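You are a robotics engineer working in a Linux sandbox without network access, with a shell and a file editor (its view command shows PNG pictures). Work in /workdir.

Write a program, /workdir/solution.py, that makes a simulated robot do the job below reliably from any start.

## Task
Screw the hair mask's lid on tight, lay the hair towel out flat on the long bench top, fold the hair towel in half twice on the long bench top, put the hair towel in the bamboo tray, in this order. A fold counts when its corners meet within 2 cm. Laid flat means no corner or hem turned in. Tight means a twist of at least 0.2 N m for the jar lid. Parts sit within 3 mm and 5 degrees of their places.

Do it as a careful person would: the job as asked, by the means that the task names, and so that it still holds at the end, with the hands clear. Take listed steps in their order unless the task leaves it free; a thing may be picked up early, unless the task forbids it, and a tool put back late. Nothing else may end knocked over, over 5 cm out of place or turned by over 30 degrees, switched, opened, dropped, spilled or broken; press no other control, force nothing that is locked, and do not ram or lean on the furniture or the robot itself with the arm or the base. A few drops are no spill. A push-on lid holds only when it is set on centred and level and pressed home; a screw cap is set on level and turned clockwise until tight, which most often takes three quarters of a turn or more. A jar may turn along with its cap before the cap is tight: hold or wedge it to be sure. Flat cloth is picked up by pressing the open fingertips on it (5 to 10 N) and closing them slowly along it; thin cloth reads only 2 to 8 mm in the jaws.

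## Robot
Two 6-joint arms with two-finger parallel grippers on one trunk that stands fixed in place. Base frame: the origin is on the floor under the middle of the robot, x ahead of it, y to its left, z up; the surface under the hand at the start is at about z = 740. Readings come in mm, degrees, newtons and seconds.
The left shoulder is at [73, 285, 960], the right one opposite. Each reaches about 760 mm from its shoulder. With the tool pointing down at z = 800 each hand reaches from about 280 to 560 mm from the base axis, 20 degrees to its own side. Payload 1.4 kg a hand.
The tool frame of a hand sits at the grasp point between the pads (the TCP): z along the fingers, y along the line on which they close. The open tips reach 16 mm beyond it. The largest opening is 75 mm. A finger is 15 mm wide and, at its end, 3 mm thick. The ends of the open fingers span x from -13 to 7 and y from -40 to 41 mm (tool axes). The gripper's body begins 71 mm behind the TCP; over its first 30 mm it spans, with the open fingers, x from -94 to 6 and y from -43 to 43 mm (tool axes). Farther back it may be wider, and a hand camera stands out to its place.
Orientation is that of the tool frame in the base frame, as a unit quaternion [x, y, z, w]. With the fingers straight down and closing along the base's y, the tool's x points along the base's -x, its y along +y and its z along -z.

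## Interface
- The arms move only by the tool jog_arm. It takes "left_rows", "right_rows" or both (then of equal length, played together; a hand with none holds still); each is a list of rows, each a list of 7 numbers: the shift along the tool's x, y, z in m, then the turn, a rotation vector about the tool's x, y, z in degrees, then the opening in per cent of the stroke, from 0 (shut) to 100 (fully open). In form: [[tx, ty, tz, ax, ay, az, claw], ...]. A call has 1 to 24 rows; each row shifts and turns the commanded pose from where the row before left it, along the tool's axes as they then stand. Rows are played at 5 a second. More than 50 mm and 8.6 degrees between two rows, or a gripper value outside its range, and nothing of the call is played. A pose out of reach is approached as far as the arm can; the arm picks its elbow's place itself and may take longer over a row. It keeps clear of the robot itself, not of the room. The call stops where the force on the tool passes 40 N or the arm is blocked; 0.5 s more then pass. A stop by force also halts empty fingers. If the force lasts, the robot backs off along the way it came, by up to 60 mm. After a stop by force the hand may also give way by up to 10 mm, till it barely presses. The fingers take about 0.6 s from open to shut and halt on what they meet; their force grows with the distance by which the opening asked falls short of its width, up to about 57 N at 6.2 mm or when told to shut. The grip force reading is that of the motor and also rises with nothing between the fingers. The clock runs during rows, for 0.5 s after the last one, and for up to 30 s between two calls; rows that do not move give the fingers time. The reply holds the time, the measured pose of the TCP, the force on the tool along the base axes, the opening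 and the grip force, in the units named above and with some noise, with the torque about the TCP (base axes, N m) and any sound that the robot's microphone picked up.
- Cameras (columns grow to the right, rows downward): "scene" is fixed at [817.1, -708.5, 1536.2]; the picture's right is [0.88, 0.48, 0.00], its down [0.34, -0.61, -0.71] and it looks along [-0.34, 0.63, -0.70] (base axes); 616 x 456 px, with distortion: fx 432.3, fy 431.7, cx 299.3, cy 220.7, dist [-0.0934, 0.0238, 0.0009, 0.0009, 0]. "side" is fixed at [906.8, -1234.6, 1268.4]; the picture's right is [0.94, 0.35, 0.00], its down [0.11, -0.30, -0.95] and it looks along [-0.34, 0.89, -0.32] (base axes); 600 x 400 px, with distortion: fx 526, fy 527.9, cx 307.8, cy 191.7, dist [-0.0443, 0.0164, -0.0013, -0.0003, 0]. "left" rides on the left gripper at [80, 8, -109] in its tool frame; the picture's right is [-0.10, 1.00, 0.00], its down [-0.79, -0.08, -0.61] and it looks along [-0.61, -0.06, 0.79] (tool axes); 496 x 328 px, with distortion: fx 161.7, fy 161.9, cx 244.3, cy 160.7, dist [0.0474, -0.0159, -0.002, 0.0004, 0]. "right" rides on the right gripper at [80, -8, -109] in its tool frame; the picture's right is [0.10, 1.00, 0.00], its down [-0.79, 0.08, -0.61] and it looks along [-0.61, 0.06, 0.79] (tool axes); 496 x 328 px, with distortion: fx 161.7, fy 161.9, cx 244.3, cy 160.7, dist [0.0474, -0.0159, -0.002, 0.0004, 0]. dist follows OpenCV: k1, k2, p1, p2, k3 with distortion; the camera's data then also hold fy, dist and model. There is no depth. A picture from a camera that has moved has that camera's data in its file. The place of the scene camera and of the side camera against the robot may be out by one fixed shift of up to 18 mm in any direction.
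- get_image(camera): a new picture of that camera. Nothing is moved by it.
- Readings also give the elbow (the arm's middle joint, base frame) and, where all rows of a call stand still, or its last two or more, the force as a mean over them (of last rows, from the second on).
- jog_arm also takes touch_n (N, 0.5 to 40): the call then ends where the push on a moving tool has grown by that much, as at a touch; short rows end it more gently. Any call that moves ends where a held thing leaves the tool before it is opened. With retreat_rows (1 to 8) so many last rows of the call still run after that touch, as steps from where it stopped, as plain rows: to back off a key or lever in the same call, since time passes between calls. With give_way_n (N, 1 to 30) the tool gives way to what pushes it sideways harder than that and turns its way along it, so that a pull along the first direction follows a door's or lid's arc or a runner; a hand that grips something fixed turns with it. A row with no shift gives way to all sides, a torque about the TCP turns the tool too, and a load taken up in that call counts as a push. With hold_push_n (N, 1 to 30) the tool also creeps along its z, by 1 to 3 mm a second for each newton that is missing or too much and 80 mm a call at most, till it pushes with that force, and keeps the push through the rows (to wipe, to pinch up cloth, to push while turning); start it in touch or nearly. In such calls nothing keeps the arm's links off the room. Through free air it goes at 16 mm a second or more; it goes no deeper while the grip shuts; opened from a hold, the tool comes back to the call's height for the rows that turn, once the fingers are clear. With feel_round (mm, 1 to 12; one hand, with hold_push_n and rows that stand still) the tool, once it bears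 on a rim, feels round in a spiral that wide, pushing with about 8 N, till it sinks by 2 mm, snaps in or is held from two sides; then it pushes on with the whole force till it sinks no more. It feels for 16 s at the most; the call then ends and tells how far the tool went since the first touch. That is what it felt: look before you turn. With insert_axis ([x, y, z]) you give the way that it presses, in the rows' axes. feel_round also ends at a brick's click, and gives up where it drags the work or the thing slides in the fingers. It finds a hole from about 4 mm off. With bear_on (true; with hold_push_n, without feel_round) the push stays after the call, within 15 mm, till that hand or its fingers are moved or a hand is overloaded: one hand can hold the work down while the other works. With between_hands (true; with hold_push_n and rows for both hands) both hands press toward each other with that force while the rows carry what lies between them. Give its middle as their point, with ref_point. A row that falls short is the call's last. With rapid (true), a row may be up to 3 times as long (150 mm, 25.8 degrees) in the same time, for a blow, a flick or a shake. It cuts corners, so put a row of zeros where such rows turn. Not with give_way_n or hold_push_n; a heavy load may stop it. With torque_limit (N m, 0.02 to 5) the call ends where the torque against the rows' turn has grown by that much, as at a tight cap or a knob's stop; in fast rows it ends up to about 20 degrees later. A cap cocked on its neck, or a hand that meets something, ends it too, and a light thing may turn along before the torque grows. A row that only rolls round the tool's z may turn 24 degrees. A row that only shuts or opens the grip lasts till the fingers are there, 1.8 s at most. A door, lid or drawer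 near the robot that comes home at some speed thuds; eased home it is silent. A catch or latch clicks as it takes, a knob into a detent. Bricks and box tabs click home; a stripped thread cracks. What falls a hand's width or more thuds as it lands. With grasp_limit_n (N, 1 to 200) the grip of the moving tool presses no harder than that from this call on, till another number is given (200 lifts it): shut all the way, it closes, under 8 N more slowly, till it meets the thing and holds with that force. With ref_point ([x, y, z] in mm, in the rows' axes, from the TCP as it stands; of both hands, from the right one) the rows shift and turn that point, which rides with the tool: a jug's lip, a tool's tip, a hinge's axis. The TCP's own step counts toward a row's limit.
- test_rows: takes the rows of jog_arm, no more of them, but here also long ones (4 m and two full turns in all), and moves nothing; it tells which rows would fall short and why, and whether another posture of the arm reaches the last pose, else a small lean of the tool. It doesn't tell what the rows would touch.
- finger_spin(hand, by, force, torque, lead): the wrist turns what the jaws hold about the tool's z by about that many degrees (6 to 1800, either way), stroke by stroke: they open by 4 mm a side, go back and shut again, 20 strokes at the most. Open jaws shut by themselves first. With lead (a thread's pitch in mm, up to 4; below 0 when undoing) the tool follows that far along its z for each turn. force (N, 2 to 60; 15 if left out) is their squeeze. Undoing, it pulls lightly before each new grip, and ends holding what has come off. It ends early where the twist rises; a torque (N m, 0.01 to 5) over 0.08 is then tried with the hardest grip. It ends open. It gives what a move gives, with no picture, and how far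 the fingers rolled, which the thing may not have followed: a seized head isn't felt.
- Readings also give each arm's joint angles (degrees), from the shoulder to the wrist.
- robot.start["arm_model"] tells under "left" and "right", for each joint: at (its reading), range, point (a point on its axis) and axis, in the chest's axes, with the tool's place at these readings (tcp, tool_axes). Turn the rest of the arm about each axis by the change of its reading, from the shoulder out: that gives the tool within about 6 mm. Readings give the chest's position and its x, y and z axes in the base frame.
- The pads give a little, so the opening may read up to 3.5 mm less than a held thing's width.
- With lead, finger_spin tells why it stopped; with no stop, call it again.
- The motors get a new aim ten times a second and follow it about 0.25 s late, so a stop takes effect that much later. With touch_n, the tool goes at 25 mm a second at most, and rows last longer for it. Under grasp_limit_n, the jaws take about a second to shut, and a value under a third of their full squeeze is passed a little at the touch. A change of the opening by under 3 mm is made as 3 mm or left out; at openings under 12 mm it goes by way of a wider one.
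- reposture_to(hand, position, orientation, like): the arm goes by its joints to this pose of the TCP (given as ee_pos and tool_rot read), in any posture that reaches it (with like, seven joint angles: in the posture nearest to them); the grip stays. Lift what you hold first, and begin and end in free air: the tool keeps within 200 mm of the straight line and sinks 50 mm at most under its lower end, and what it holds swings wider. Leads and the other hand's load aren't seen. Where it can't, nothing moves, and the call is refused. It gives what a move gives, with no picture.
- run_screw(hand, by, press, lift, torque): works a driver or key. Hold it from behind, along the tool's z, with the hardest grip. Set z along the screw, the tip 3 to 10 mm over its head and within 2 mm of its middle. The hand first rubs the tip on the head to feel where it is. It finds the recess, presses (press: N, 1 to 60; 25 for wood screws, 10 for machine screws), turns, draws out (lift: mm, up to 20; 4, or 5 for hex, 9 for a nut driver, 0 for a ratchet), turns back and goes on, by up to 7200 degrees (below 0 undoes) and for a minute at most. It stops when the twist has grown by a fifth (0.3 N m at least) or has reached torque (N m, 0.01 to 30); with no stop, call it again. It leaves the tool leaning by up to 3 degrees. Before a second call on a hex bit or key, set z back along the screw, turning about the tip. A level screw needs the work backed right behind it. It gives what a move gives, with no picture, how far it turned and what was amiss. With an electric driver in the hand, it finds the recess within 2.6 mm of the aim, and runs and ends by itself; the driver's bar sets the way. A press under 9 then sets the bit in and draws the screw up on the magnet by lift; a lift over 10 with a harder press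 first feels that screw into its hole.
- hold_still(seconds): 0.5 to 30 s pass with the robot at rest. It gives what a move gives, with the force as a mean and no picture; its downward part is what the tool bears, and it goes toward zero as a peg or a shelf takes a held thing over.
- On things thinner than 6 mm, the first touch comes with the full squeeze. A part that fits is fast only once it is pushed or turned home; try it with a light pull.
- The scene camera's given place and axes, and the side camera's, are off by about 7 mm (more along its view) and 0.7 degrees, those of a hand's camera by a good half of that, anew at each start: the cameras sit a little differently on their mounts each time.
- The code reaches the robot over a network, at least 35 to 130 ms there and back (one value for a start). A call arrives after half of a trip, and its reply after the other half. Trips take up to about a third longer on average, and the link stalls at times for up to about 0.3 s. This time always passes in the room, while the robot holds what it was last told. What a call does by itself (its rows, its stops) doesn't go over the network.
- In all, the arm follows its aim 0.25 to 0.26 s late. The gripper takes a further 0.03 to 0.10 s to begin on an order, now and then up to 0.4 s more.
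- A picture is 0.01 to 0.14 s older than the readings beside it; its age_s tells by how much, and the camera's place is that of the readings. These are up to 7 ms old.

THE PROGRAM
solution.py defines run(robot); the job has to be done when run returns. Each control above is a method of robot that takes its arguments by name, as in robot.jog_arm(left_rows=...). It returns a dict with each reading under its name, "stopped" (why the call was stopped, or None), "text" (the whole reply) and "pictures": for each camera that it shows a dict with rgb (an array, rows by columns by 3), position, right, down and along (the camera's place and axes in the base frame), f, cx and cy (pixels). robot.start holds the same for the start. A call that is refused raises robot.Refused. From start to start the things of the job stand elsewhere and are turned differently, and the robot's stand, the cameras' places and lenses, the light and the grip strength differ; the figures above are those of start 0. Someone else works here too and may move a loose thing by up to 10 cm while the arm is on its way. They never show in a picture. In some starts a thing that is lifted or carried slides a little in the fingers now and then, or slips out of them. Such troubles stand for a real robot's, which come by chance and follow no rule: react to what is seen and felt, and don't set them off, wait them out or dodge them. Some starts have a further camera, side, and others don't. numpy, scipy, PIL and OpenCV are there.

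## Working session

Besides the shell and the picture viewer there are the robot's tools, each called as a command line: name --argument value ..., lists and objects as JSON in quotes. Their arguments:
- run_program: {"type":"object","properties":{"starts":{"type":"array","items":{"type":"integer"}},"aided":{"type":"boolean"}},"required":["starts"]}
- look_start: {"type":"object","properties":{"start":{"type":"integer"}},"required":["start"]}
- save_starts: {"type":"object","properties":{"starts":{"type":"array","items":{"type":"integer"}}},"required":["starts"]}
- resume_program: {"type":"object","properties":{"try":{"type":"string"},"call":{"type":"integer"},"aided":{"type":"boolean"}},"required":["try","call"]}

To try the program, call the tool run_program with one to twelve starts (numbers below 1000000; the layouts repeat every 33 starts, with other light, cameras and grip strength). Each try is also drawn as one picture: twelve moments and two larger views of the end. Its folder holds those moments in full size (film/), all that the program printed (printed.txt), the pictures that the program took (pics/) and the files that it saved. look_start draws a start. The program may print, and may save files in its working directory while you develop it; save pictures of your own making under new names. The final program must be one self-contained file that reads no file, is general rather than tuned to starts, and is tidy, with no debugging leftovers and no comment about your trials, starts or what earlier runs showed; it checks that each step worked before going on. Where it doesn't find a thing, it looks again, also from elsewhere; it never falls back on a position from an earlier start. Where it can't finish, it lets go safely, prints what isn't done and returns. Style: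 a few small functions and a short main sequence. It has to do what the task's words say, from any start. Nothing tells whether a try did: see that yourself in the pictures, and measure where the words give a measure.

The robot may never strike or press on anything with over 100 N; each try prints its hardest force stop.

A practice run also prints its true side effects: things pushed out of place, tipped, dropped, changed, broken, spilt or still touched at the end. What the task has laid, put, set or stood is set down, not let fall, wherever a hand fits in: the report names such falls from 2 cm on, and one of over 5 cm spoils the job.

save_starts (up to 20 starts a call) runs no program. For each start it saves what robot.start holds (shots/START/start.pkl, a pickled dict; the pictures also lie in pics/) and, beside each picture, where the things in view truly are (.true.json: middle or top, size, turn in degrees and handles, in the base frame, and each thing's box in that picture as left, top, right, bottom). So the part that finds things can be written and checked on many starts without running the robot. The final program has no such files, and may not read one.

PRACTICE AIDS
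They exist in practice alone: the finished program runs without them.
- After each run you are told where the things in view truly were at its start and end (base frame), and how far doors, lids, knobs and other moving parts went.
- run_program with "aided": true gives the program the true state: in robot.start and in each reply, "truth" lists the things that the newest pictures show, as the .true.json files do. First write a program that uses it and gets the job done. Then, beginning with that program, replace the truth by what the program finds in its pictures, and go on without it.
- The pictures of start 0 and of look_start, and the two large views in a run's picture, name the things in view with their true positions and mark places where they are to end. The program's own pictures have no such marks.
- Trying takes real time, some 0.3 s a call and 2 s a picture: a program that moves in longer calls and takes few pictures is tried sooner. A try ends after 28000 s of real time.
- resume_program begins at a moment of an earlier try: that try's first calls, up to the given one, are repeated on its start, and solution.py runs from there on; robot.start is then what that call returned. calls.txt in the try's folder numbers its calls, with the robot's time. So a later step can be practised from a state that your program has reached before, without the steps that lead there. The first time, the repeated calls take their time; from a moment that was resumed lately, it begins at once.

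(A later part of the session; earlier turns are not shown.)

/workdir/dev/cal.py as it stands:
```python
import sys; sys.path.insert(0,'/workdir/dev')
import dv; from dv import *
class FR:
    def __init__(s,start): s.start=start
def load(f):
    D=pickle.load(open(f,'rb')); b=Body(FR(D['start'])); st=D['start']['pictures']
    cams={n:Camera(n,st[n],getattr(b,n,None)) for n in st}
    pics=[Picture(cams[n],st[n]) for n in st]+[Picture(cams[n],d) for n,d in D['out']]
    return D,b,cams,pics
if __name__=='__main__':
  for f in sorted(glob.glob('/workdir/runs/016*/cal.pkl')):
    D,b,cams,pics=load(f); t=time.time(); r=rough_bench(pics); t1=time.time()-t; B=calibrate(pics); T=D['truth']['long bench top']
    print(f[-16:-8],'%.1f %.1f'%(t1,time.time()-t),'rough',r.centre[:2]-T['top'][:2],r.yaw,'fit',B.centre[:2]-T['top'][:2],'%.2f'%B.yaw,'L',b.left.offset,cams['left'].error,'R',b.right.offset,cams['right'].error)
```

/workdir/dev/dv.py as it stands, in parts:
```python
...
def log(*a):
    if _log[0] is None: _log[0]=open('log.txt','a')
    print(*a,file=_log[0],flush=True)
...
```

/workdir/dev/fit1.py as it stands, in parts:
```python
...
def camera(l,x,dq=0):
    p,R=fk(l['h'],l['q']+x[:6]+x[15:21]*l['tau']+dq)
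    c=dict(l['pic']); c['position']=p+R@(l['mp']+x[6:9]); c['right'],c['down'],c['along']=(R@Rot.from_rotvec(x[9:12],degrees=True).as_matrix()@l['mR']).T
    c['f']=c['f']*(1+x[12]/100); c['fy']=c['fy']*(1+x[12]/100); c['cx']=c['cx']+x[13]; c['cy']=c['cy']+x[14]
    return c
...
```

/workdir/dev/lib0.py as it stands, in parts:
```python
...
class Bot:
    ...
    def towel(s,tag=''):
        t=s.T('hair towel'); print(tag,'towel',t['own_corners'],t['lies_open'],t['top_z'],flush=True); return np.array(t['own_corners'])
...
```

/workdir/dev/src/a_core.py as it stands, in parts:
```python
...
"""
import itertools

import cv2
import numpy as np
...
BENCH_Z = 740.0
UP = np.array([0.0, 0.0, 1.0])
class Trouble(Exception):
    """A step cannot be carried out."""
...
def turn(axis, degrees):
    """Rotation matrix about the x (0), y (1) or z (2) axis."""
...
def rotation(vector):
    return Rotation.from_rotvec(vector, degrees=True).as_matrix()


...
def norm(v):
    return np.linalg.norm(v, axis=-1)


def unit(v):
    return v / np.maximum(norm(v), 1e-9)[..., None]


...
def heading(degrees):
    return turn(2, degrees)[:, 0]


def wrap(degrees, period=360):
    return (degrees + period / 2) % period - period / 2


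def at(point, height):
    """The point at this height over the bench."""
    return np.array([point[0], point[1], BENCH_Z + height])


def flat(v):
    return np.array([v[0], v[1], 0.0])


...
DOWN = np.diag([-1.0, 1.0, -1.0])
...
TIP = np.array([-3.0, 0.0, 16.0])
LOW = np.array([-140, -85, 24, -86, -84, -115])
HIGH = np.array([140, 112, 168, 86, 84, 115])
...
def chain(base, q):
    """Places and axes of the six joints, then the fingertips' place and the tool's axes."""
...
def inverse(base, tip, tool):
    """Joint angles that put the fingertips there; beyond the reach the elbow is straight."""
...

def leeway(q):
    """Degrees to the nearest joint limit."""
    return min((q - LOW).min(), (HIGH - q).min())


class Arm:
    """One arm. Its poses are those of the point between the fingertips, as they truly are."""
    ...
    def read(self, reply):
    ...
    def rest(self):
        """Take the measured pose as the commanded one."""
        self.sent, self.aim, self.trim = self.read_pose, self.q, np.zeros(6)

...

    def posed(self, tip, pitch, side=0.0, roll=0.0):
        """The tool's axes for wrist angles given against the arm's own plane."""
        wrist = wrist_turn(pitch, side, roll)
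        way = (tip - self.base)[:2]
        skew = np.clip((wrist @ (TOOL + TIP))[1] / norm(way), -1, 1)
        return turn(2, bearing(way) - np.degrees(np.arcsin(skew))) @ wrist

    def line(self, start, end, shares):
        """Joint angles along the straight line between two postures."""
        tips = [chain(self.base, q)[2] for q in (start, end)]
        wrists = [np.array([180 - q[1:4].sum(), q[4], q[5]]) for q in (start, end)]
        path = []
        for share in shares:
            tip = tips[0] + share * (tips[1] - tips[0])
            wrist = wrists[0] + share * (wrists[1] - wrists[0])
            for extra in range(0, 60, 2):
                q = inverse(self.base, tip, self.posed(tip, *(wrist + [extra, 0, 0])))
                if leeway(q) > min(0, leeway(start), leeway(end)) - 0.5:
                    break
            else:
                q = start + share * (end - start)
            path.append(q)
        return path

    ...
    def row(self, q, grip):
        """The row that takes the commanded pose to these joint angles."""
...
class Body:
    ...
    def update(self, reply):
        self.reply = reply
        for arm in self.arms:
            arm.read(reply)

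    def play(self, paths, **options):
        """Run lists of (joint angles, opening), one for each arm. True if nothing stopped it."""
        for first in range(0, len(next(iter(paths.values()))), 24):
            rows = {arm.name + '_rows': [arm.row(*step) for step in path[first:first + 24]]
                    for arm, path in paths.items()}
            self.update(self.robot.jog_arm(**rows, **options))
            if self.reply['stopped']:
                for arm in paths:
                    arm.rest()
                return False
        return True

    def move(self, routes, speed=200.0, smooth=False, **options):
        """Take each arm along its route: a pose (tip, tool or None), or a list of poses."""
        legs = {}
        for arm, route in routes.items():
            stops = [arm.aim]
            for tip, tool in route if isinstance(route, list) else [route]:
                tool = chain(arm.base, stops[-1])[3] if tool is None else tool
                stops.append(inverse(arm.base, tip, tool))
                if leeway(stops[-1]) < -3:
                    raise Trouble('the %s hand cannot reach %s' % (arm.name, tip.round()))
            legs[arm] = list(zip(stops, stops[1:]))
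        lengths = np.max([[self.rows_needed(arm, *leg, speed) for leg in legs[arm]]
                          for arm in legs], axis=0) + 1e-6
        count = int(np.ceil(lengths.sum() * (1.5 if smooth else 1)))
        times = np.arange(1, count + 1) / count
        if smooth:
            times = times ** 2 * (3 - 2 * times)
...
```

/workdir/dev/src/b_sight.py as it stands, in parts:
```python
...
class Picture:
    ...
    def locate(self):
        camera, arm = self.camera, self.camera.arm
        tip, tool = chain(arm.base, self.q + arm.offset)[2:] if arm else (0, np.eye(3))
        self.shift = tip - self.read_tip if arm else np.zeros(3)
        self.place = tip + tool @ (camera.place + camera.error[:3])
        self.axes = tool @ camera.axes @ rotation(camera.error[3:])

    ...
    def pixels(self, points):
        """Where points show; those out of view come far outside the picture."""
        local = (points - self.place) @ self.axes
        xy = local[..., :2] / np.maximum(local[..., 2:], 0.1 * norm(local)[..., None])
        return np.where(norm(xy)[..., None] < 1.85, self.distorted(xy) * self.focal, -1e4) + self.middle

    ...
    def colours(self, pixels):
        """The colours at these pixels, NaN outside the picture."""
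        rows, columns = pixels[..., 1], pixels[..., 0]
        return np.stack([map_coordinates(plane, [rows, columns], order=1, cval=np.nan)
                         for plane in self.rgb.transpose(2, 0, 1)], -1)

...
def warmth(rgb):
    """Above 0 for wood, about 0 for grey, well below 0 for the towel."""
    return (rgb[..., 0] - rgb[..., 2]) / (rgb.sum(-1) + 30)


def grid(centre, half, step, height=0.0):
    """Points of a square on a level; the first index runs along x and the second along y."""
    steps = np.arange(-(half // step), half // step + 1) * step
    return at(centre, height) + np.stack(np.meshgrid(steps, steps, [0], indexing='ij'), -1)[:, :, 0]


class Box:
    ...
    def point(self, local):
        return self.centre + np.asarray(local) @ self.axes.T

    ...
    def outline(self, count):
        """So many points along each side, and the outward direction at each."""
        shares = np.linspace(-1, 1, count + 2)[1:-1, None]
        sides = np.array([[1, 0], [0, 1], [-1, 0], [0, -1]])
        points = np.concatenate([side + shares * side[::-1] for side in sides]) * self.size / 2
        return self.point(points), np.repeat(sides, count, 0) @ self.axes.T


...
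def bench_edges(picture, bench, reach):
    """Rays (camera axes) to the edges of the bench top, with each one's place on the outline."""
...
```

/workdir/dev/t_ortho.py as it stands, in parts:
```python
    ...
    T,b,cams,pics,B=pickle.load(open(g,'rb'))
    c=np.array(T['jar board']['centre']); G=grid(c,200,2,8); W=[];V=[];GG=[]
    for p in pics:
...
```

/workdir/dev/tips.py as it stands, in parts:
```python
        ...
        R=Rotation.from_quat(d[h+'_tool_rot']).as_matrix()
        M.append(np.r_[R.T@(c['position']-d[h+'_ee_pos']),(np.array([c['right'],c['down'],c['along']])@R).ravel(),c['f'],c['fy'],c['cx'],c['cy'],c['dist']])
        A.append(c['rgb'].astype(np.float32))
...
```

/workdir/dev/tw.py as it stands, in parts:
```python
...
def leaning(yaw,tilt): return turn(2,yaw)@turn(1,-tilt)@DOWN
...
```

View /tmp/a.png

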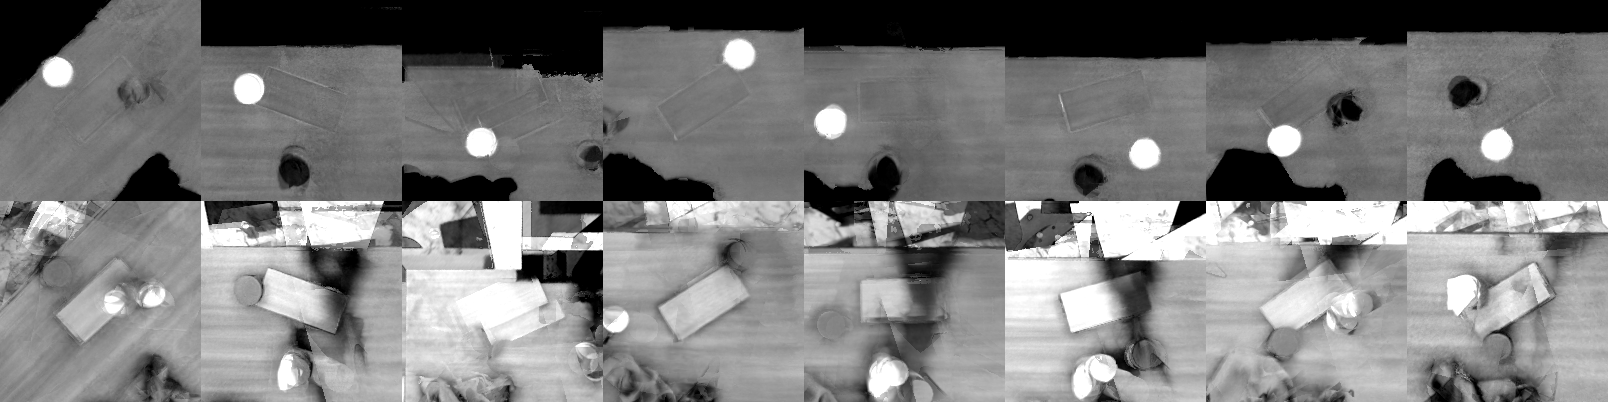

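```bash
cd /workdir; cat > /tmp/t.py <<'E'
import sys; sys.path.insert(0,'/workdir/dev')
from cal import *
T,b,cams,pics,B=pickle.load(open('runs/016_start17/fit2.pkl','rb'))
print({k:c.error for k,c in cams.items()},b.left.offset,b.right.offset, T['jar board'],T['long bench top'])
c=np.array(T['jar board']['centre']); G=grid(c,260,3,8); ims=[]
for p in pics:
    im=np.nan_to_num(p.colours(p.pixels(G))).astype(np.uint8)[...,::-1].copy(); cv2.putText(im,p.camera.name,(3,12),0,.4,(0,255,255)); ims.append(im)
while len(ims)%7: ims.append(ims[0]*0)
cv2.imwrite('/tmp/a.png',np.vstack([np.hstack(ims[i:i+7]) for i in range(0,len(ims),7)]))
E
python3 /tmp/t.py
```

```text
{'scene': array([  7.1,  43.4, -48.6,   1. ,   1. ,  -0.8]), 'right': array([ 1.3, -1.9,  2. ,  0. , -0.2, -0. ]), 'left': array([-0.3,  1. , -2.5, -0.3, -0.1, -0.2]), 'side': array([ 0.9, -7.3, -4.8, -0.1, -0.5,  0.2])} [ 0.2 -1.1  1.4 -1.7 -0.3  2.6] [ 0.2 -0.6  1.1 -1.5 -0.7 -0.7] {'name': 'jar board', 'centre': [237.0, -419.0, 744.0], 'size': [170.0, 80.0, 8.0], 'yaw': -66.0, 'tilt': 0, 'foot_top_z': [740.0, 748.0]} {'name': 'long bench top', 'top': [535.0, 35.0, 740.0], 'size': [1390.0, 800.0], 'yaw': -90.0}
```

View /tmp/a.png

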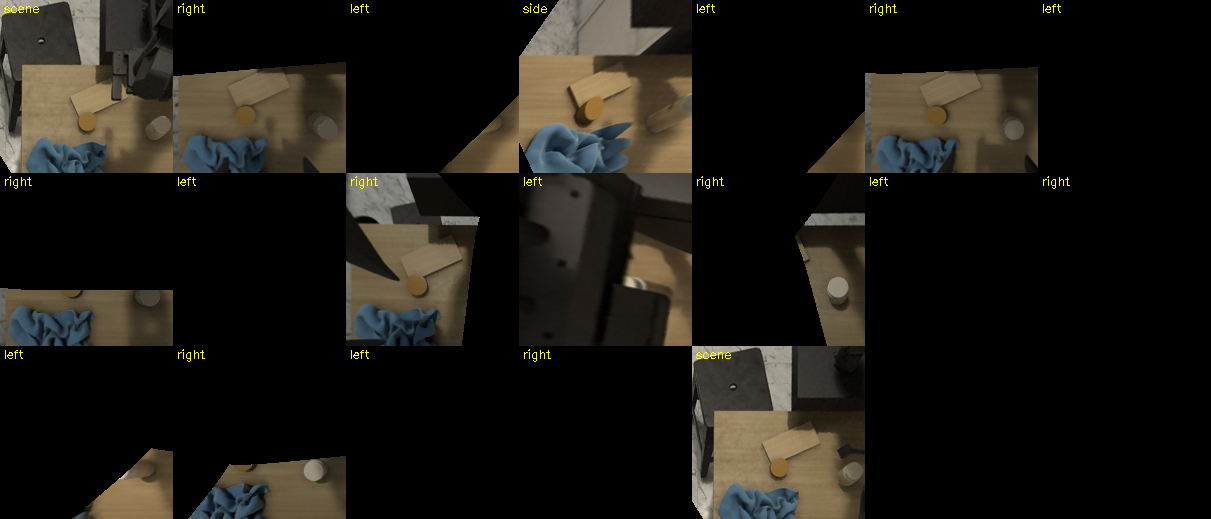

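```bash
cd /workdir; cat > /tmp/t.py <<'E'
import sys; sys.path.insert(0,'/workdir/dev')
from cal import *
ims=[]
for n in (17,2,26):
  T,b,cams,pics,B=pickle.load(open('runs/016_start%d/fit2.pkl'%n,'rb')); row=[]
  for p in [pics[-1]]+[p for p in pics if p.camera.name=='side']:
    im=p.rgb.astype(np.uint8)[...,::-1].copy(); pts,o=B.outline(70)
    e=p.camera.error.copy(); p.camera.error=e*0; p.locate()
    for u in p.pixels(pts): cv2.circle(im,tuple(map(int,u)),1,(0,255,0),-1)
    i,r=bench_edges(p,B,24)
    for u in p.pixels(p.place+r@p.axes.T*1000): cv2.circle(im,tuple(map(int,u)),2,(0,0,255),-1)
    row.append(cv2.resize(im,(540,400))); print(n,p.camera.name,e)
  if len(row)<2: row.append(row[0]*0)
  ims.append(np.vstack(row))
cv2.imwrite('/tmp/a.png',np.hstack(ims))
E
python3 /tmp/t.py
```

```text
17 scene [  7.1  43.4 -48.6   1.    1.   -0.8]
17 side [ 0.9 -7.3 -4.8 -0.1 -0.5  0.2]
2 scene [ 5.8  6.5  1.7 -0.3 -0.6 -0.1]
2 side [ 8.6  2.2  7.6  0.1 -0.1 -0. ]
26 scene [ -5.3 -15.4   5.8   0.2   0.1   0.6]
26 side [-3.1  0.8  3.7  0.3 -0.2  0.3]
```

View /tmp/a.png

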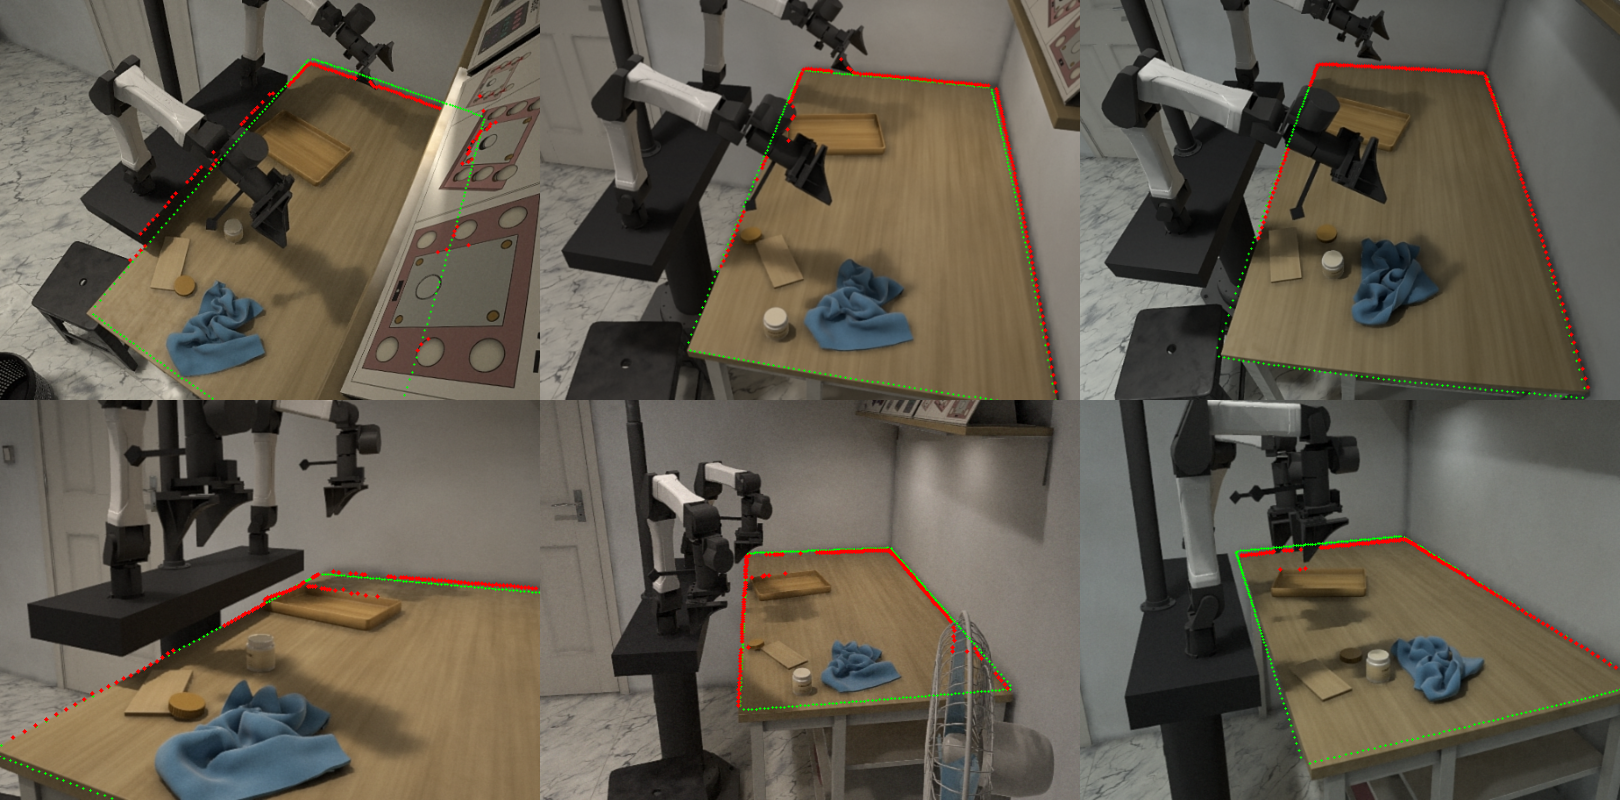

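```bash
cd /workdir; grep -h -E "STOP|NOTE" runs/0*/log.txt | sed -E 's/[0-9]+(\.[0-9]+)?/N/g' | sort | uniq -c | sort -rn | head -20; grep -h -B2 -A2 STOP runs/014_start1/log.txt | cut -c1-200 | head -30; sed -n 1,12p runs/014_start1/calls.txt | cut -c1-250; ls runs/014_start1
```

```text
      9    STOP N stopped in row N (right hand): the held thing left the tool; the commanded pose is now the measured one
      2    STOP N stopped in row N (left hand): the held thing left the tool; the commanded pose is now the measured one
      1    NOTE N heard thud
1 2.4 s jog_arm
2 3.4 s jog_arm
3 4.6 s jog_arm
4 5.6 s jog_arm
5 12.8 s jog_arm
6 18.2 s jog_arm
7 21.2 s jog_arm
8 21.3 s get_image
9 22.7 s jog_arm
10 22.8 s get_image
11 24.8 s jog_arm
12 31.1 s jog_arm
calls.txt
film
film.png
log.txt
pics
printed.txt
solution.py
```

```bash
cd /workdir; cat > /tmp/t.py <<'E'
import sys,json; sys.path.insert(0,'/workdir/dev')
from cal import *
np.set_printoptions(precision=2)
for f in sorted(glob.glob('runs/016*/fit2.pkl')):
  T,b,cams,pics,B=pickle.load(open(f,'rb'))
  for n in ('right','scene'):
    ps=[p for p in pics if p.camera.name==n]; G=B.point(np.random.uniform(-.5,.5,(3000,2))*B.size)
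    S=[p.colours(p.pixels(G)) for p in ps]; S=[s[warmth(s)>.06] for s in S]; s=np.concatenate(S); w=np.median(warmth(s)); v=np.percentile(s.sum(-1),70)
    def st(c): c=c[~np.isnan(c[:,0])]; return np.r_[np.percentile(warmth(c)/w,[3,50,97]),np.percentile(c.sum(-1)/v,[3,50,97])]
    def ob(name,h):
        c=np.concatenate([p.colours(p.pixels(grid(T[name]['centre'],14,4,T[name]['centre'][2]-740+h).reshape(-1,3))) for p in ps]); return np.nanmedian(warmth(c[c.sum(-1)>.4*v]))/w
    a=np.concatenate([cv2.blur(p.rgb,(3,3))[::2,::2].reshape(-1,3) for p in ps]); 
    tw=a[(warmth(a)<-.1)]
    print(f[14:-9],n[0],'w %.3f v %.0f'%(w,v),'bench',st(s)[[0,2,3,5]],'grip',st(np.concatenate([cv2.blur(p.rgb,(3,3))[225:290,170:320].reshape(-1,3) for p in ps])) if n=='right' else '','towel',st(tw)[[0,1,3,4]],'lid %.2f jar %.2f tray %.2f'%(ob('jar lid',7),ob('hair mask jar',28),ob('bamboo tray',-10)))
E
python3 /tmp/t.py 2>&1 | grep -v -i warn
```

```text
  return np.nanmean(a, axis, out=out, keepdims=keepdims)
10 r w 0.131 v 332 bench [0.62 1.09 0.33 1.12] grip [0.   0.1  0.5  0.03 0.16 0.93] towel [-1.5  -1.07  0.24  0.69] lid 1.84 jar 0.47 tray 0.09
10 s w 0.143 v 319 bench [0.68 1.48 0.42 1.11] grip  towel [-1.09 -0.97  0.57  0.85] lid 1.04 jar 0.52 tray nan
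14 r w 0.140 v 377 bench [0.62 1.59 0.31 1.17] grip [-0.01  0.17  0.91  0.05  0.21  0.98] towel [-1.31 -1.02  0.33  0.82] lid 1.88 jar 0.50 tray 1.56
14 s w 0.152 v 367 bench [0.8  1.36 0.43 1.15] grip  towel [-1.17 -0.82  0.3   0.7 ] lid 1.78 jar 0.54 tray 1.31
17 r w 0.138 v 221 bench [0.59 1.62 0.24 1.22] grip [0.08 0.21 1.04 0.04 0.24 1.26] towel [-1.43 -1.06  0.27  0.86] lid 1.81 jar 0.51 tray 1.61
17 s w 0.149 v 297 bench [0.43 1.61 0.19 1.58] grip  towel [-1.04 -0.92  0.37  0.85] lid 0.85 jar 1.01 tray 1.55
2 r w 0.161 v 288 bench [0.49 1.52 0.24 1.1 ] grip [0.19 0.28 0.7  0.05 0.2  0.85] towel [-0.95 -0.78  0.37  0.81] lid 1.78 jar 0.55 tray 1.48
2 s w 0.153 v 318 bench [0.81 1.55 0.59 1.11] grip  towel [-1.06 -0.94  0.34  0.77] lid 1.85 jar 0.51 tray 1.51
20 r w 0.119 v 401 bench [0.69 1.74 0.37 1.1 ] grip [-0.12  0.01  0.99  0.04  0.21  1.11] towel [-1.61 -1.37  0.31  0.74] lid 2.08 jar 0.41 tray 1.67
20 s w 0.124 v 364 bench [0.79 1.64 0.58 1.12] grip  towel [-1.46 -1.36  0.48  0.87] lid 1.96 jar 0.43 tray 1.69
26 r w 0.129 v 285 bench [0.61 1.64 0.36 1.2 ] grip [-0.03  0.1   0.59  0.04  0.18  0.9 ] towel [-1.46 -1.2   0.28  0.76] lid 1.86 jar 0.49 tray 1.62
26 s w 0.128 v 249 bench [0.83 1.65 0.53 1.32] grip  towel [-1.6  -1.25  0.27  0.77] lid 1.95 jar 0.46 tray 1.64
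6 r w 0.109 v 383 bench [0.75 1.82 0.56 1.2 ] grip [-0.18 -0.04  0.99  0.09  0.28  1.09] towel [-1.82 -1.57  0.42  0.87] lid 2.14 jar 0.38 tray 1.71
6 s w 0.095 v 334 bench [0.79 1.88 0.53 1.16] grip  towel [-2.29 -2.08  0.47  0.94] lid 2.34 jar 0.29 tray 1.88
7 r w 0.124 v 280 bench [0.67 1.71 0.38 1.17] grip [-0.08  0.12  0.99  0.05  0.24  1.12] towel [-1.61 -1.24  0.28  0.83] lid 2.00 jar 0.45 tray 1.65
7 s w 0.093 v 274 bench [0.79 1.69 0.49 1.15] grip  towel [-2.46 -1.88  0.36  0.77] lid 2.33 jar 0.29 tray 1.59
```

```bash
cd /workdir; python3 - <<'E'
s=open('dev/src/a_core.py').read()
s=s.replace("import itertools\n","import itertools\nimport re\n")
s=s.replace('''def leeway(q):
    """Degrees to the nearest joint limit."""
    return min((q - LOW).min(), (HIGH - q).min())


''','''def leaning(yaw, tilt):
    """The tool pointing down and toward yaw, with both fingertips at one height."""
    return turn(2, yaw) @ turn(1, -tilt) @ DOWN


def tilt_of(tool):
    return np.degrees(np.arccos(np.clip(-tool[2, 2], -1, 1)))


''')
s=s.replace('''    def posed(self, tip, pitch''','''    def leeway(self, q):
        """Degrees to the nearest joint limit."""
        return min((q - self.offset - LOW).min(), (HIGH - q + self.offset).min())

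    def reaches(self, tip, tool, margin=2.0):
        return self.leeway(inverse(self.base, tip, tool)) > margin

    def pose(self, tip, pitch=0, roll=0, yaw=None, lift=0):
        """The pose with the pitch nearest to the one asked that is in reach, also when lifted."""
        for tilt in sorted(range(-20, 130, 2), key=lambda other: abs(other - pitch)):
            tool = self.posed(tip, tilt, 0, roll) if yaw is None else leaning(yaw, tilt)
            if self.reaches(tip, tool) and (not lift or self.reaches(tip + lift * UP, tool)):
                return tip, tool
        raise Trouble('the %s hand cannot reach %s' % (self.name, tip.round()))

    def posed(self, tip, pitch''')
s=s.replace("if leeway(q) > min(0, leeway(start), leeway(end)) - 0.5:","if self.leeway(q) > min(0, self.leeway(start), self.leeway(end)) - 0.5:")
s=s.replace("if leeway(stops[-1]) < -3:","if arm.leeway(stops[-1]) < -3:")
i=s.index("        for first in range(0, len(next(iter(paths")
j=s.index("    def move(self")
s=s[:i]+'''        first = 0
        while first < len(next(iter(paths.values()))):
            rows = {arm.name + '_rows': [arm.row(*step) for step in path[first:first + 24]]
                    for arm, path in paths.items()}
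            self.update(self.robot.jog_arm(**rows, **options))
            why = self.reply['stopped']
            if why and 'left the tool' not in why:
                for arm in paths:
                    arm.rest()
                return False
            # Thin cloth can read as lost while it is held: the caller checks the grip.
            for arm in paths if why else ():
                arm.sent = arm.read_pose
            first += max(1, int(re.search(r'row (\\d+)', why).group(1)) - 1) if why else 24
        return True

'''+s[j:]
open('dev/src/a_core.py','w').write(s)
E
cat > dev/src/b_sight.py <<'E'


# ------------------------------------------------------------------- cameras

class Camera:
    """A camera, fixed in the room or riding on an arm, with the error found in its mount."""

    def __init__(self, name, data, arm=None):
        self.name, self.arm, self.error = name, arm, np.zeros(6)
        self.place, self.axes = given_pose(data)
        if arm:
            tcp, tool = arm.read_pose
            self.place, self.axes = tool.T @ (self.place - tcp) - TIP, tool.T @ self.axes

    def adapt(self, pictures, bench):
        """Learn how warm and how bright the bench top looks to this camera."""
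        points = grid(bench.centre, 800, 12).reshape(-1, 3)
        points = points[bench.outside(points) < 0]
        seen = np.concatenate([p.colours(p.pixels(points)) for p in pictures if p.camera is self])
        seen = seen[warmth(seen) > 0.05]
        self.wood, self.light = np.median(warmth(seen)), np.percentile(seen.sum(-1), 70)


def given_pose(data):
    return np.array(data['position']), np.array([data['right'], data['down'], data['along']]).T


def warmth(rgb):
    """Above 0 for wood, about 0 for grey, well below 0 for the towel."""
    return (rgb[..., 0] - rgb[..., 2]) / (rgb.sum(-1) + 15)


class Picture:
    def __init__(self, camera, data):
        self.camera = camera
        self.rgb = cv2.GaussianBlur(np.asarray(data['rgb'], np.float32), (0, 0), 0.6)
        self.focal = np.array([data['f'], data.get('fy', data['f'])])
        self.middle = np.array([data['cx'], data['cy']])
        self.dist = np.array(data.get('dist', np.zeros(5)), float)
        if camera.arm:
            place, axes = given_pose(data)
            tool = axes @ camera.axes.T
            self.read_tip = place - tool @ camera.place
            self.q = inverse(camera.arm.base, self.read_tip, tool)
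        self.locate()

    def locate(self):
        camera, arm = self.camera, self.camera.arm
        self.tip, self.tool = chain(arm.base, self.q + arm.offset)[2:] if arm else (0, np.eye(3))
        self.place = self.tip + self.tool @ (camera.place + camera.error[:3])
        self.axes = self.tool @ camera.axes @ rotation(camera.error[3:])

    def distorted(self, xy):
        k1, k2, p1, p2 = self.dist[:4]
        square = (xy ** 2).sum(-1, keepdims=True)
        return (xy * (1 + k1 * square + k2 * square ** 2) + [p2, p1] * (square + 2 * xy ** 2)
                + 2 * np.array([p1, p2]) * xy.prod(-1, keepdims=True))

    def pixels(self, points):
        """Where points show; those out of view come far outside the picture."""
        local = (points - self.place) @ self.axes
        xy = local[..., :2] / np.maximum(local[..., 2:], 0.1 * norm(local)[..., None])
        inside = norm(xy)[..., None] < 1.85
        return np.where(inside, self.distorted(xy) * self.focal, -1e4) + self.middle

    def local_rays(self, pixels):
        xy = seen = (pixels - self.middle) / self.focal
        for _ in range(6):
            xy = xy + seen - self.distorted(xy)
        return unit(np.concatenate([xy, np.ones_like(xy[..., :1])], -1))

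    def rays(self, pixels):
        return self.local_rays(pixels) @ self.axes.T

    def colours(self, pixels):
        """The colours at these pixels, NaN outside the picture."""
        rows, columns = pixels[..., 1], pixels[..., 0]
        return np.stack([map_coordinates(plane, [rows, columns], order=1, cval=np.nan)
                         for plane in self.rgb.transpose(2, 0, 1)], -1)

    def tint(self, rgb):
        """Warmth beyond that of the bench top; NaN where the dark robot is in the way."""
        tint, light = warmth(rgb) - self.camera.wood, rgb.sum(-1) / self.camera.light
        hidden = (light < 0.15) | ((light < 0.5) & (abs(tint - GREY_TINT) < 0.065))
        return np.where(hidden, np.nan, tint)

    def tints(self, points):
        return self.tint(self.colours(self.pixels(points)))

    def sharpness(self, points):
        """Pixels for each square millimetre of a level surface at these points."""
        way = self.place - points
        return self.focal[0] ** 2 * abs(way[..., 2]) / norm(way) ** 3

    def edges(self, pixels, normal, feature, reach):
        """Near each pixel, where the feature falls most steeply along the normal, and how far."""
        steps = np.arange(-reach - 1.5, reach + 1.6, 0.5)
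        line = pixels[:, None] + steps[:, None] * normal[:, None]
        along = normal[:, None, ::-1] * [1, -1]
        profile = feature(sum(self.colours(line + k * along) for k in (-1, 0, 1)) / 3)
        fall = np.nan_to_num(profile[:, :-4] - profile[:, 4:])
        best = fall[:, 1:-1].argmax(1)
        before, peak, after = (fall[np.arange(len(best)), best + k] for k in range(3))
        shift = steps[best + 3] + (after - before) / np.maximum(8 * peak - 4 * (before + after), 1e-9)
        clear = (np.maximum(before, after) <= peak) & (np.minimum(before, after) > 0)
        return pixels + shift[:, None] * normal, np.where(clear, peak, 0)

    def normals(self, points, outward):
        """In the picture, the outward direction of a level edge through each point."""
        pixels = self.pixels(points)
        normal = unit(self.pixels(points + np.cross(UP, outward)) - pixels)[:, ::-1] * [1, -1]
        return normal * np.sign((normal * (self.pixels(points + outward) - pixels)).sum(1))[:, None]


# ------------------------------------------------------------ finding things

BENCH_SIZE, TRAY_SIZE, BOARD_SIZE = (810.0, 1400.0), (330.0, 220.0), (170.0, 80.0)
TRAY_HEIGHT, BOARD_HEIGHT = 30.0, 8.0
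GREY_TINT, TRAY_TINT, TOWEL_TINT = -0.115, 0.08, -0.29


def grid(centre, half, step, height=0.0):
    """Points of a square on a level; the first index runs along x and the second along y."""
    steps = np.arange(-(half // step), half // step + 1) * step
    return at(centre, height) + np.stack(np.meshgrid(steps, steps, [0], indexing='ij'), -1)[:, :, 0]


class Shape:
    """A level rectangle whose first side runs along its yaw; with a radius it grows round."""

    def __init__(self, centre, yaw=0.0, size=(0, 0), height=0.0, radius=0.0):
        self.centre, self.yaw, self.size = at(centre, height), yaw, np.array(size, float)
        self.height, self.radius, self.axes = height, radius, turn(2, yaw)[:, :2]

    def point(self, local):
        return self.centre + np.asarray(local) @ self.axes.T

    def outside(self, points):
        """How far points lie outside it; below 0 inside."""
        beyond = abs((points - self.centre) @ self.axes) - self.size / 2
        return norm(np.maximum(beyond, 0)) + np.minimum(beyond.max(-1), 0) - self.radius

    def outline(self, count):
        """So many points along each side, and the outward direction at each."""
        shares = np.linspace(-1, 1, count + 2)[1:-1, None]
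        sides = np.array([[1, 0], [0, 1], [-1, 0], [0, -1]])
        points = np.concatenate([side + shares * side[::-1] for side in sides]) * self.size / 2
        return self.point(points), np.repeat(sides, count, 0) @ self.axes.T


def blend(pictures, points, vote, doubt=0.03):
    """The pictures' votes for these points, weighed by sharpness; 0 where none sees them."""
    votes = np.array([vote(picture, points) for picture in pictures])
    weights = np.array([p.sharpness(points) for p in pictures]) * ~np.isnan(votes)
    return (np.nansum(votes * weights, 0) / (weights.sum(0) + doubt)).astype(np.float32)


def match(votes, points, band, size=(0, 0), radius=0.0, allowed=True):
    """The shape with the most votes just inside its outline and the fewest just outside."""
    step, height = points[1, 0, 0] - points[0, 0, 0], points[0, 0, 2] - BENCH_Z
    around = grid([0, 0], norm(np.array(size)) / 2 + radius + band, step)
    best = -np.inf, None
    for yaw in range(-90, 90, 2) if size[0] else [0]:
        outside = Shape([0, 0], yaw, size, radius=radius).outside(around)
        inner, outer = (np.clip(k * outside / step, 0, 1) * (abs(outside) < band) for k in (-1, 1))
        kernel = (inner / inner.sum() - outer / outer.sum()).astype(np.float32)
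        score = cv2.filter2D(votes, -1, kernel, borderType=cv2.BORDER_CONSTANT) * allowed
        if score.max() > best[0]:
            best = score.max(), Shape(points.reshape(-1, 3)[score.argmax()], yaw, size, height, radius)
    return best


def like(tint):
    """A vote that is 1 for this tint, and 0 for the bench top and for what is far from both."""
    return lambda picture, points: np.clip(1 - abs(picture.tints(points) / tint - 1) / 0.8, 0, 1)


def find_bench(pictures):
    def wooden(picture, points):
        seen = picture.colours(picture.pixels(points))
        return np.where(seen.sum(-1) > 150, np.clip(warmth(seen) / 0.05 - 1.3, -1, 1), np.nan)

    points = grid([400, 100], 1600, 16)
    return match(blend(pictures, points, wooden, 0.003), points, 80, BENCH_SIZE)[1]


def find_tray(pictures, bench):
    points = grid(bench.centre, 780, 5, 0.6 * TRAY_HEIGHT)
    on_bench = bench.outside(points)
    votes = blend(pictures, points, like(TRAY_TINT))
    score, tray = match(votes, points, 30, TRAY_SIZE, allowed=on_bench < -80)
    return Shape(tray.centre, tray.yaw, TRAY_SIZE, TRAY_HEIGHT) if score > 0.25 else None


def find_board(pictures, bench, tray):
    """The board has the bench's colour, but it is paler and has sharp edges."""
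    def paler(picture, points):
        seen = picture.colours(picture.pixels(points))
        wood = (abs(picture.tint(seen)) < 0.04).astype(np.float32)
        light = np.log(np.nan_to_num(seen.sum(-1)) + 1) * wood
        around = cv2.blur(light, (9, 9)) / (cv2.blur(wood, (9, 9)) + 1e-6)
        return np.where(wood > 0, np.clip((light - around) / 0.05, -1, 1), np.nan)

    points = grid([350, 0], 720, 3, BOARD_HEIGHT)
    allowed = (bench.outside(points) < -20) & (tray.outside(points) > 30)
    score, board = match(blend(pictures, points, paler), points, 9, BOARD_SIZE, allowed=allowed)
    return board if score > BOARD_SCORE else None


BOARD_SCORE = 0.2


class Round:
    """A round thing: its tint and the rings (radius, height) that make its outline."""

    def __init__(self, name, tint, width, rings):
        self.name, self.tint, self.width, self.rings = name, tint, width, rings
        self.top_radius, self.height = rings[0]

    def search(self, pictures, near, half, allowed):
        """Its rough place within a square, or None."""
        points = grid(near, half, 3, self.height + 2)
        votes = blend(pictures, points, like(self.tint))
        score, shape = match(votes, points, 12, radius=self.top_radius, allowed=allowed(points))
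        self.score = score
        return at(shape.centre, 0) if score > 0.3 else None

    def measure(self, picture, foot):
        """The middle of its foot by its outline in one picture, or None."""
        circle = np.array([heading(angle) for angle in range(0, 360, 5)])
        normal, sign = circle[::2, :2], np.sign(self.tint)
        rings = np.concatenate([radius * circle + height * UP for radius, height in self.rings])
        for reach in (9, 5, 3):
            outline = rings[(picture.pixels(foot + rings) @ normal.T).argmax(0)]
            pixels, fall = picture.edges(picture.pixels(foot + outline), normal,
                                         lambda rgb: sign * picture.tint(rgb), reach)
            inner = picture.tint(picture.colours(pixels - 2.5 * normal))
            outer = picture.tint(picture.colours(pixels + 2.5 * normal))
            good = (fall > 0.015) & (abs(inner / self.tint - 1) < 0.6) & (abs(outer) < 0.045)
            if good.sum() < 14:
                return None

            def misfit(shift):
                seen = picture.pixels(foot + flat(shift) + outline)
                return ((seen - pixels) * normal).sum(1)[good]

            foot = foot + flat(least_squares(misfit, [0, 0], loss='soft_l1').x)
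        return foot


JAR = Round('jar', -0.07, 56, [(25, 56), (28, 44), (28, 40)])
LID = Round('lid', 0.12, 58, [(29, 14), (29, 0)])


# --------------------------------------------------------------- calibration

# How far the joints (degrees), a camera's mount (mm, degrees) and the fingertips (mm) may be out.
ARM_DOUBT = np.array([1.5, 2.0, 2.0, 3.0, 3.0, 3.0, 2.5, 2.5, 2.5, 0.3, 0.3, 0.3])
TIP_DOUBT = 4.0
PLAY = 0.35


def bench_edges(picture, bench, reach):
    """Rays (camera axes) to the edges of the bench top, with each one's place on the outline."""
    points, outward = bench.outline(70)
    normal = picture.normals(points, outward)
    pixels, fall = picture.edges(picture.pixels(points), normal, warmth, reach)
    inner, outer = (picture.colours(pixels + k * normal) for k in (-3, 3))
    good = ((fall > 0.02) & (warmth(inner) > 0.07) & (warmth(outer) < 0.6 * warmth(inner))
            & (warmth(outer) > -0.1) & (outer.sum(-1) > 0.5 * inner.sum(-1))
            & (((points - picture.place) * outward).sum(1) > 0))
    return np.flatnonzero(good), picture.local_rays(pixels[good])


def edge_misfit(picture, points, outward, rays, slack):
    """How far the rays miss the edges, less what the play in the joints explains."""
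    planes = unit(np.cross(points - picture.place, np.cross(UP, outward))) @ picture.axes
    miss = (planes * rays).sum(1) * picture.focal[0]
    weight = 1 / np.sqrt(1 + abs(miss) / slack)
    lever = np.cross(rays, planes) * weight[:, None] * picture.focal[0] * np.radians(PLAY)
    play = np.linalg.solve(lever.T @ lever + np.eye(3), lever.T @ (weight * miss))
    return np.r_[weight * miss - lever @ play, play, (picture.tip - picture.read_tip) / TIP_DOUBT]


def calibrate(pictures, rough):
    """Fit the bench, the joints' offsets and the hand cameras' mounts to the bench's edges."""
    cameras = list(dict.fromkeys(picture.camera for picture in pictures))

    def assume(x):
        for camera, errors in zip(cameras, x[3:].reshape(-1, 12) * ARM_DOUBT):
            camera.arm.offset, camera.error = errors[:6], errors[6:]
        for picture in pictures:
            picture.locate()
        return Shape(rough.centre[:2] + 10 * x[:2], rough.yaw + x[2], BENCH_SIZE)

    def misfit(x):
        points, outward = assume(x).outline(70)
        return np.concatenate([x[3:], x[:3] / 5] + [
            edge_misfit(picture, points[index], outward[index], rays, reach / 4)
            for picture, (index, rays) in zip(pictures, found)])

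    x = np.zeros(3 + 12 * len(cameras))
    for reach in (24, 24, 14, 14, 7, 7, 4, 4, 4):
        bench = assume(x)
        found = [bench_edges(picture, bench, reach) for picture in pictures]
        misses = misfit(x)
        slopes = [(misfit(x + step) - misses) / 0.01 for step in 0.01 * np.eye(len(x))]
        x = x - np.linalg.lstsq(np.transpose(slopes), misses, rcond=None)[0]
    return assume(x)
E
cat > dev/t_find.py <<'E'
import sys; sys.path.insert(0,'/workdir/dev')
from cal import *
dv.BOARD_SCORE=-1
for f in sorted(glob.glob(sys.argv[1])):
    D,b,cams,pics=load(f); T=D['truth']; t=time.time(); r=find_bench(pics); B=calibrate([p for p in pics if p.camera.arm],r)
    for c in cams.values(): c.adapt(pics,B)
    t1=time.time(); tray=find_tray(pics,B); t2=time.time(); board=find_board(pics,B,tray); t3=time.time()
    def e(s,n,k='centre'): return np.r_[s.centre[:2]-T[n][k][:2],wrap(s.yaw-T[n]['yaw']-(0 if T[n]['size'][0]>T[n]['size'][1] and k=='centre' else 90),180)].round().astype(int)
    o=[]
    for R,n in((JAR,'hair mask jar'),(LID,'jar lid')):
        c=R.search(pics,B.centre,780,lambda P:(B.outside(P)<0)&(tray.outside(P)>0)); ms=[]
        if c is not None:
          for p in pics:
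            if p.camera.arm and norm(p.place-c)<380:
                m=R.measure(p,at(c,T[n]['centre'][2]-740-R.height/2))
                if m is not None: ms.append(m[:2]-T[n]['centre'][:2])
        o+=[R.name,'%.2f'%R.score,None if c is None else (c[:2]-T[n]['centre'][:2]).astype(int),'t%d'%T[n]['tilt'],np.round(ms).astype(int).tolist()]
    print(f[-10:-8],'%.1f %.1f %.1f %.1f'%(t1-t,t2-t1,t3-t2,time.time()-t3),e(r,'long bench top','top'),e(B,'long bench top','top'),'tray',e(tray,'bamboo tray'),'board',e(board,'jar board'),*o)
E
export OMP_NUM_THREADS=1 OPENBLAS_NUM_THREADS=1; python3 dev/t_find.py 'runs/016*/cal.pkl'
```

```text
10 1.7 0.8 2.1 2.7 [15 10 -1] [ 2 -1  0] tray [ -2  72 -86] board [-3  1 -1] jar 0.42 [0 2] t0 [[-3, -5], [-4, -6]] lid 0.46 [-1  2] t0 [[0, 5], [0, 2]]
14 1.7 0.9 2.1 2.8 [-11 -19  -2] [ 1 -3  0] tray [1 6 3] board [-2 -3  0] jar 0.52 [-2 -2] t0 [[-1, -3]] lid 0.60 [-1  0] t10 [[-1, -3], [-2, -2]]
17 1.7 0.9 2.1 2.7 [ -7 -15   0] [-1 -2  0] tray [ 6  1 -1] board [-61 419 -26] jar 0.51 [ 1 -1] t0 [[2, -1], [3, -1], [-1, 0], [3, -2]] lid 0.54 [ 2 -1] t10 [[2, -1], [4, -2], [3, -3], [0, -4]]
t2 1.7 0.8 2.0 2.7 [ 3 -3  0] [1 5 0] tray [-3  3  0] board [0 2 0] jar 0.49 [0 3] t0 [[-1, 1], [0, 1]] lid 0.56 [-1  0] t9 [[0, 0], [-1, 3], [1, 4]]
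20 1.8 0.9 2.1 2.8 [-13  13   0] [-1 -4  0] tray [-5  7  0] board [-5 -3  1] jar 0.43 [-12   1] t0 [[-8, -3]] lid 0.49 [-5  2] t0 [[-8, -3], [1, -4]]
26 1.8 0.9 2.2 3.0 [-11 -19   0] [2 1 0] tray [ 7  2 -1] board [0 1 0] jar 0.51 [2 1] t0 [[3, 0], [3, 1]] lid 0.58 [2 0] t0 [[3, 1], [2, 0], [2, 1]]
t6 1.8 0.8 2.1 2.8 [  5 -33  -2] [-3 -2  0] tray [ 0  0 -1] board [ 176 -249   54] jar 0.47 [1 5] t11 [[-3, 2], [-3, 6], [0, 7]] lid 0.54 [ 0 -4] t10 [[-6, -1], [-2, -5]]
t7 1.8 0.9 2.2 3.1 [ 3 -1  0] [ 1 -3  0] tray [-1  7  2] board [-2 -2 -2] jar 0.55 [-3 -7] t13 [[-5, -4], [-4, -6]] lid 0.57 [-2 -4] t9 [[-1, -2], [0, -3]]
```

```bash
cd /workdir; cat > dev/t_votes.py <<'E'
import sys; sys.path.insert(0,'/workdir/dev')
from cal import *
rows=[];_m=dv.match
def m(votes,*a,**k):
    r=_m(votes,*a,**k); row.append(cv2.resize(np.clip(128+votes*127,0,255).astype(np.uint8),(400,400),interpolation=cv2.INTER_AREA)); print('%.2f'%r[0],end=' '); return r
for n in (10,17,6,2):
    D,b,cams,pics=load('runs/016_start%d/cal.pkl'%n); dv.match=_m; r=find_bench(pics); hp=[p for p in pics if p.camera.arm]; B=calibrate(hp,r)
    for c in cams.values(): c.adapt(pics,B)
    row=[]; dv.match=m; tray=find_tray(pics,B); find_board(pics,B,tray); find_board(hp,B,tray); rows.append(np.vstack(row)); print()
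cv2.imwrite('/tmp/a.png',np.hstack(rows))
E
python3 dev/t_votes.py
```

```text
0.29 0.66 0.75 
0.41 0.84 0.92 
0.49 0.67 0.75 
0.47 0.95 1.10 
```

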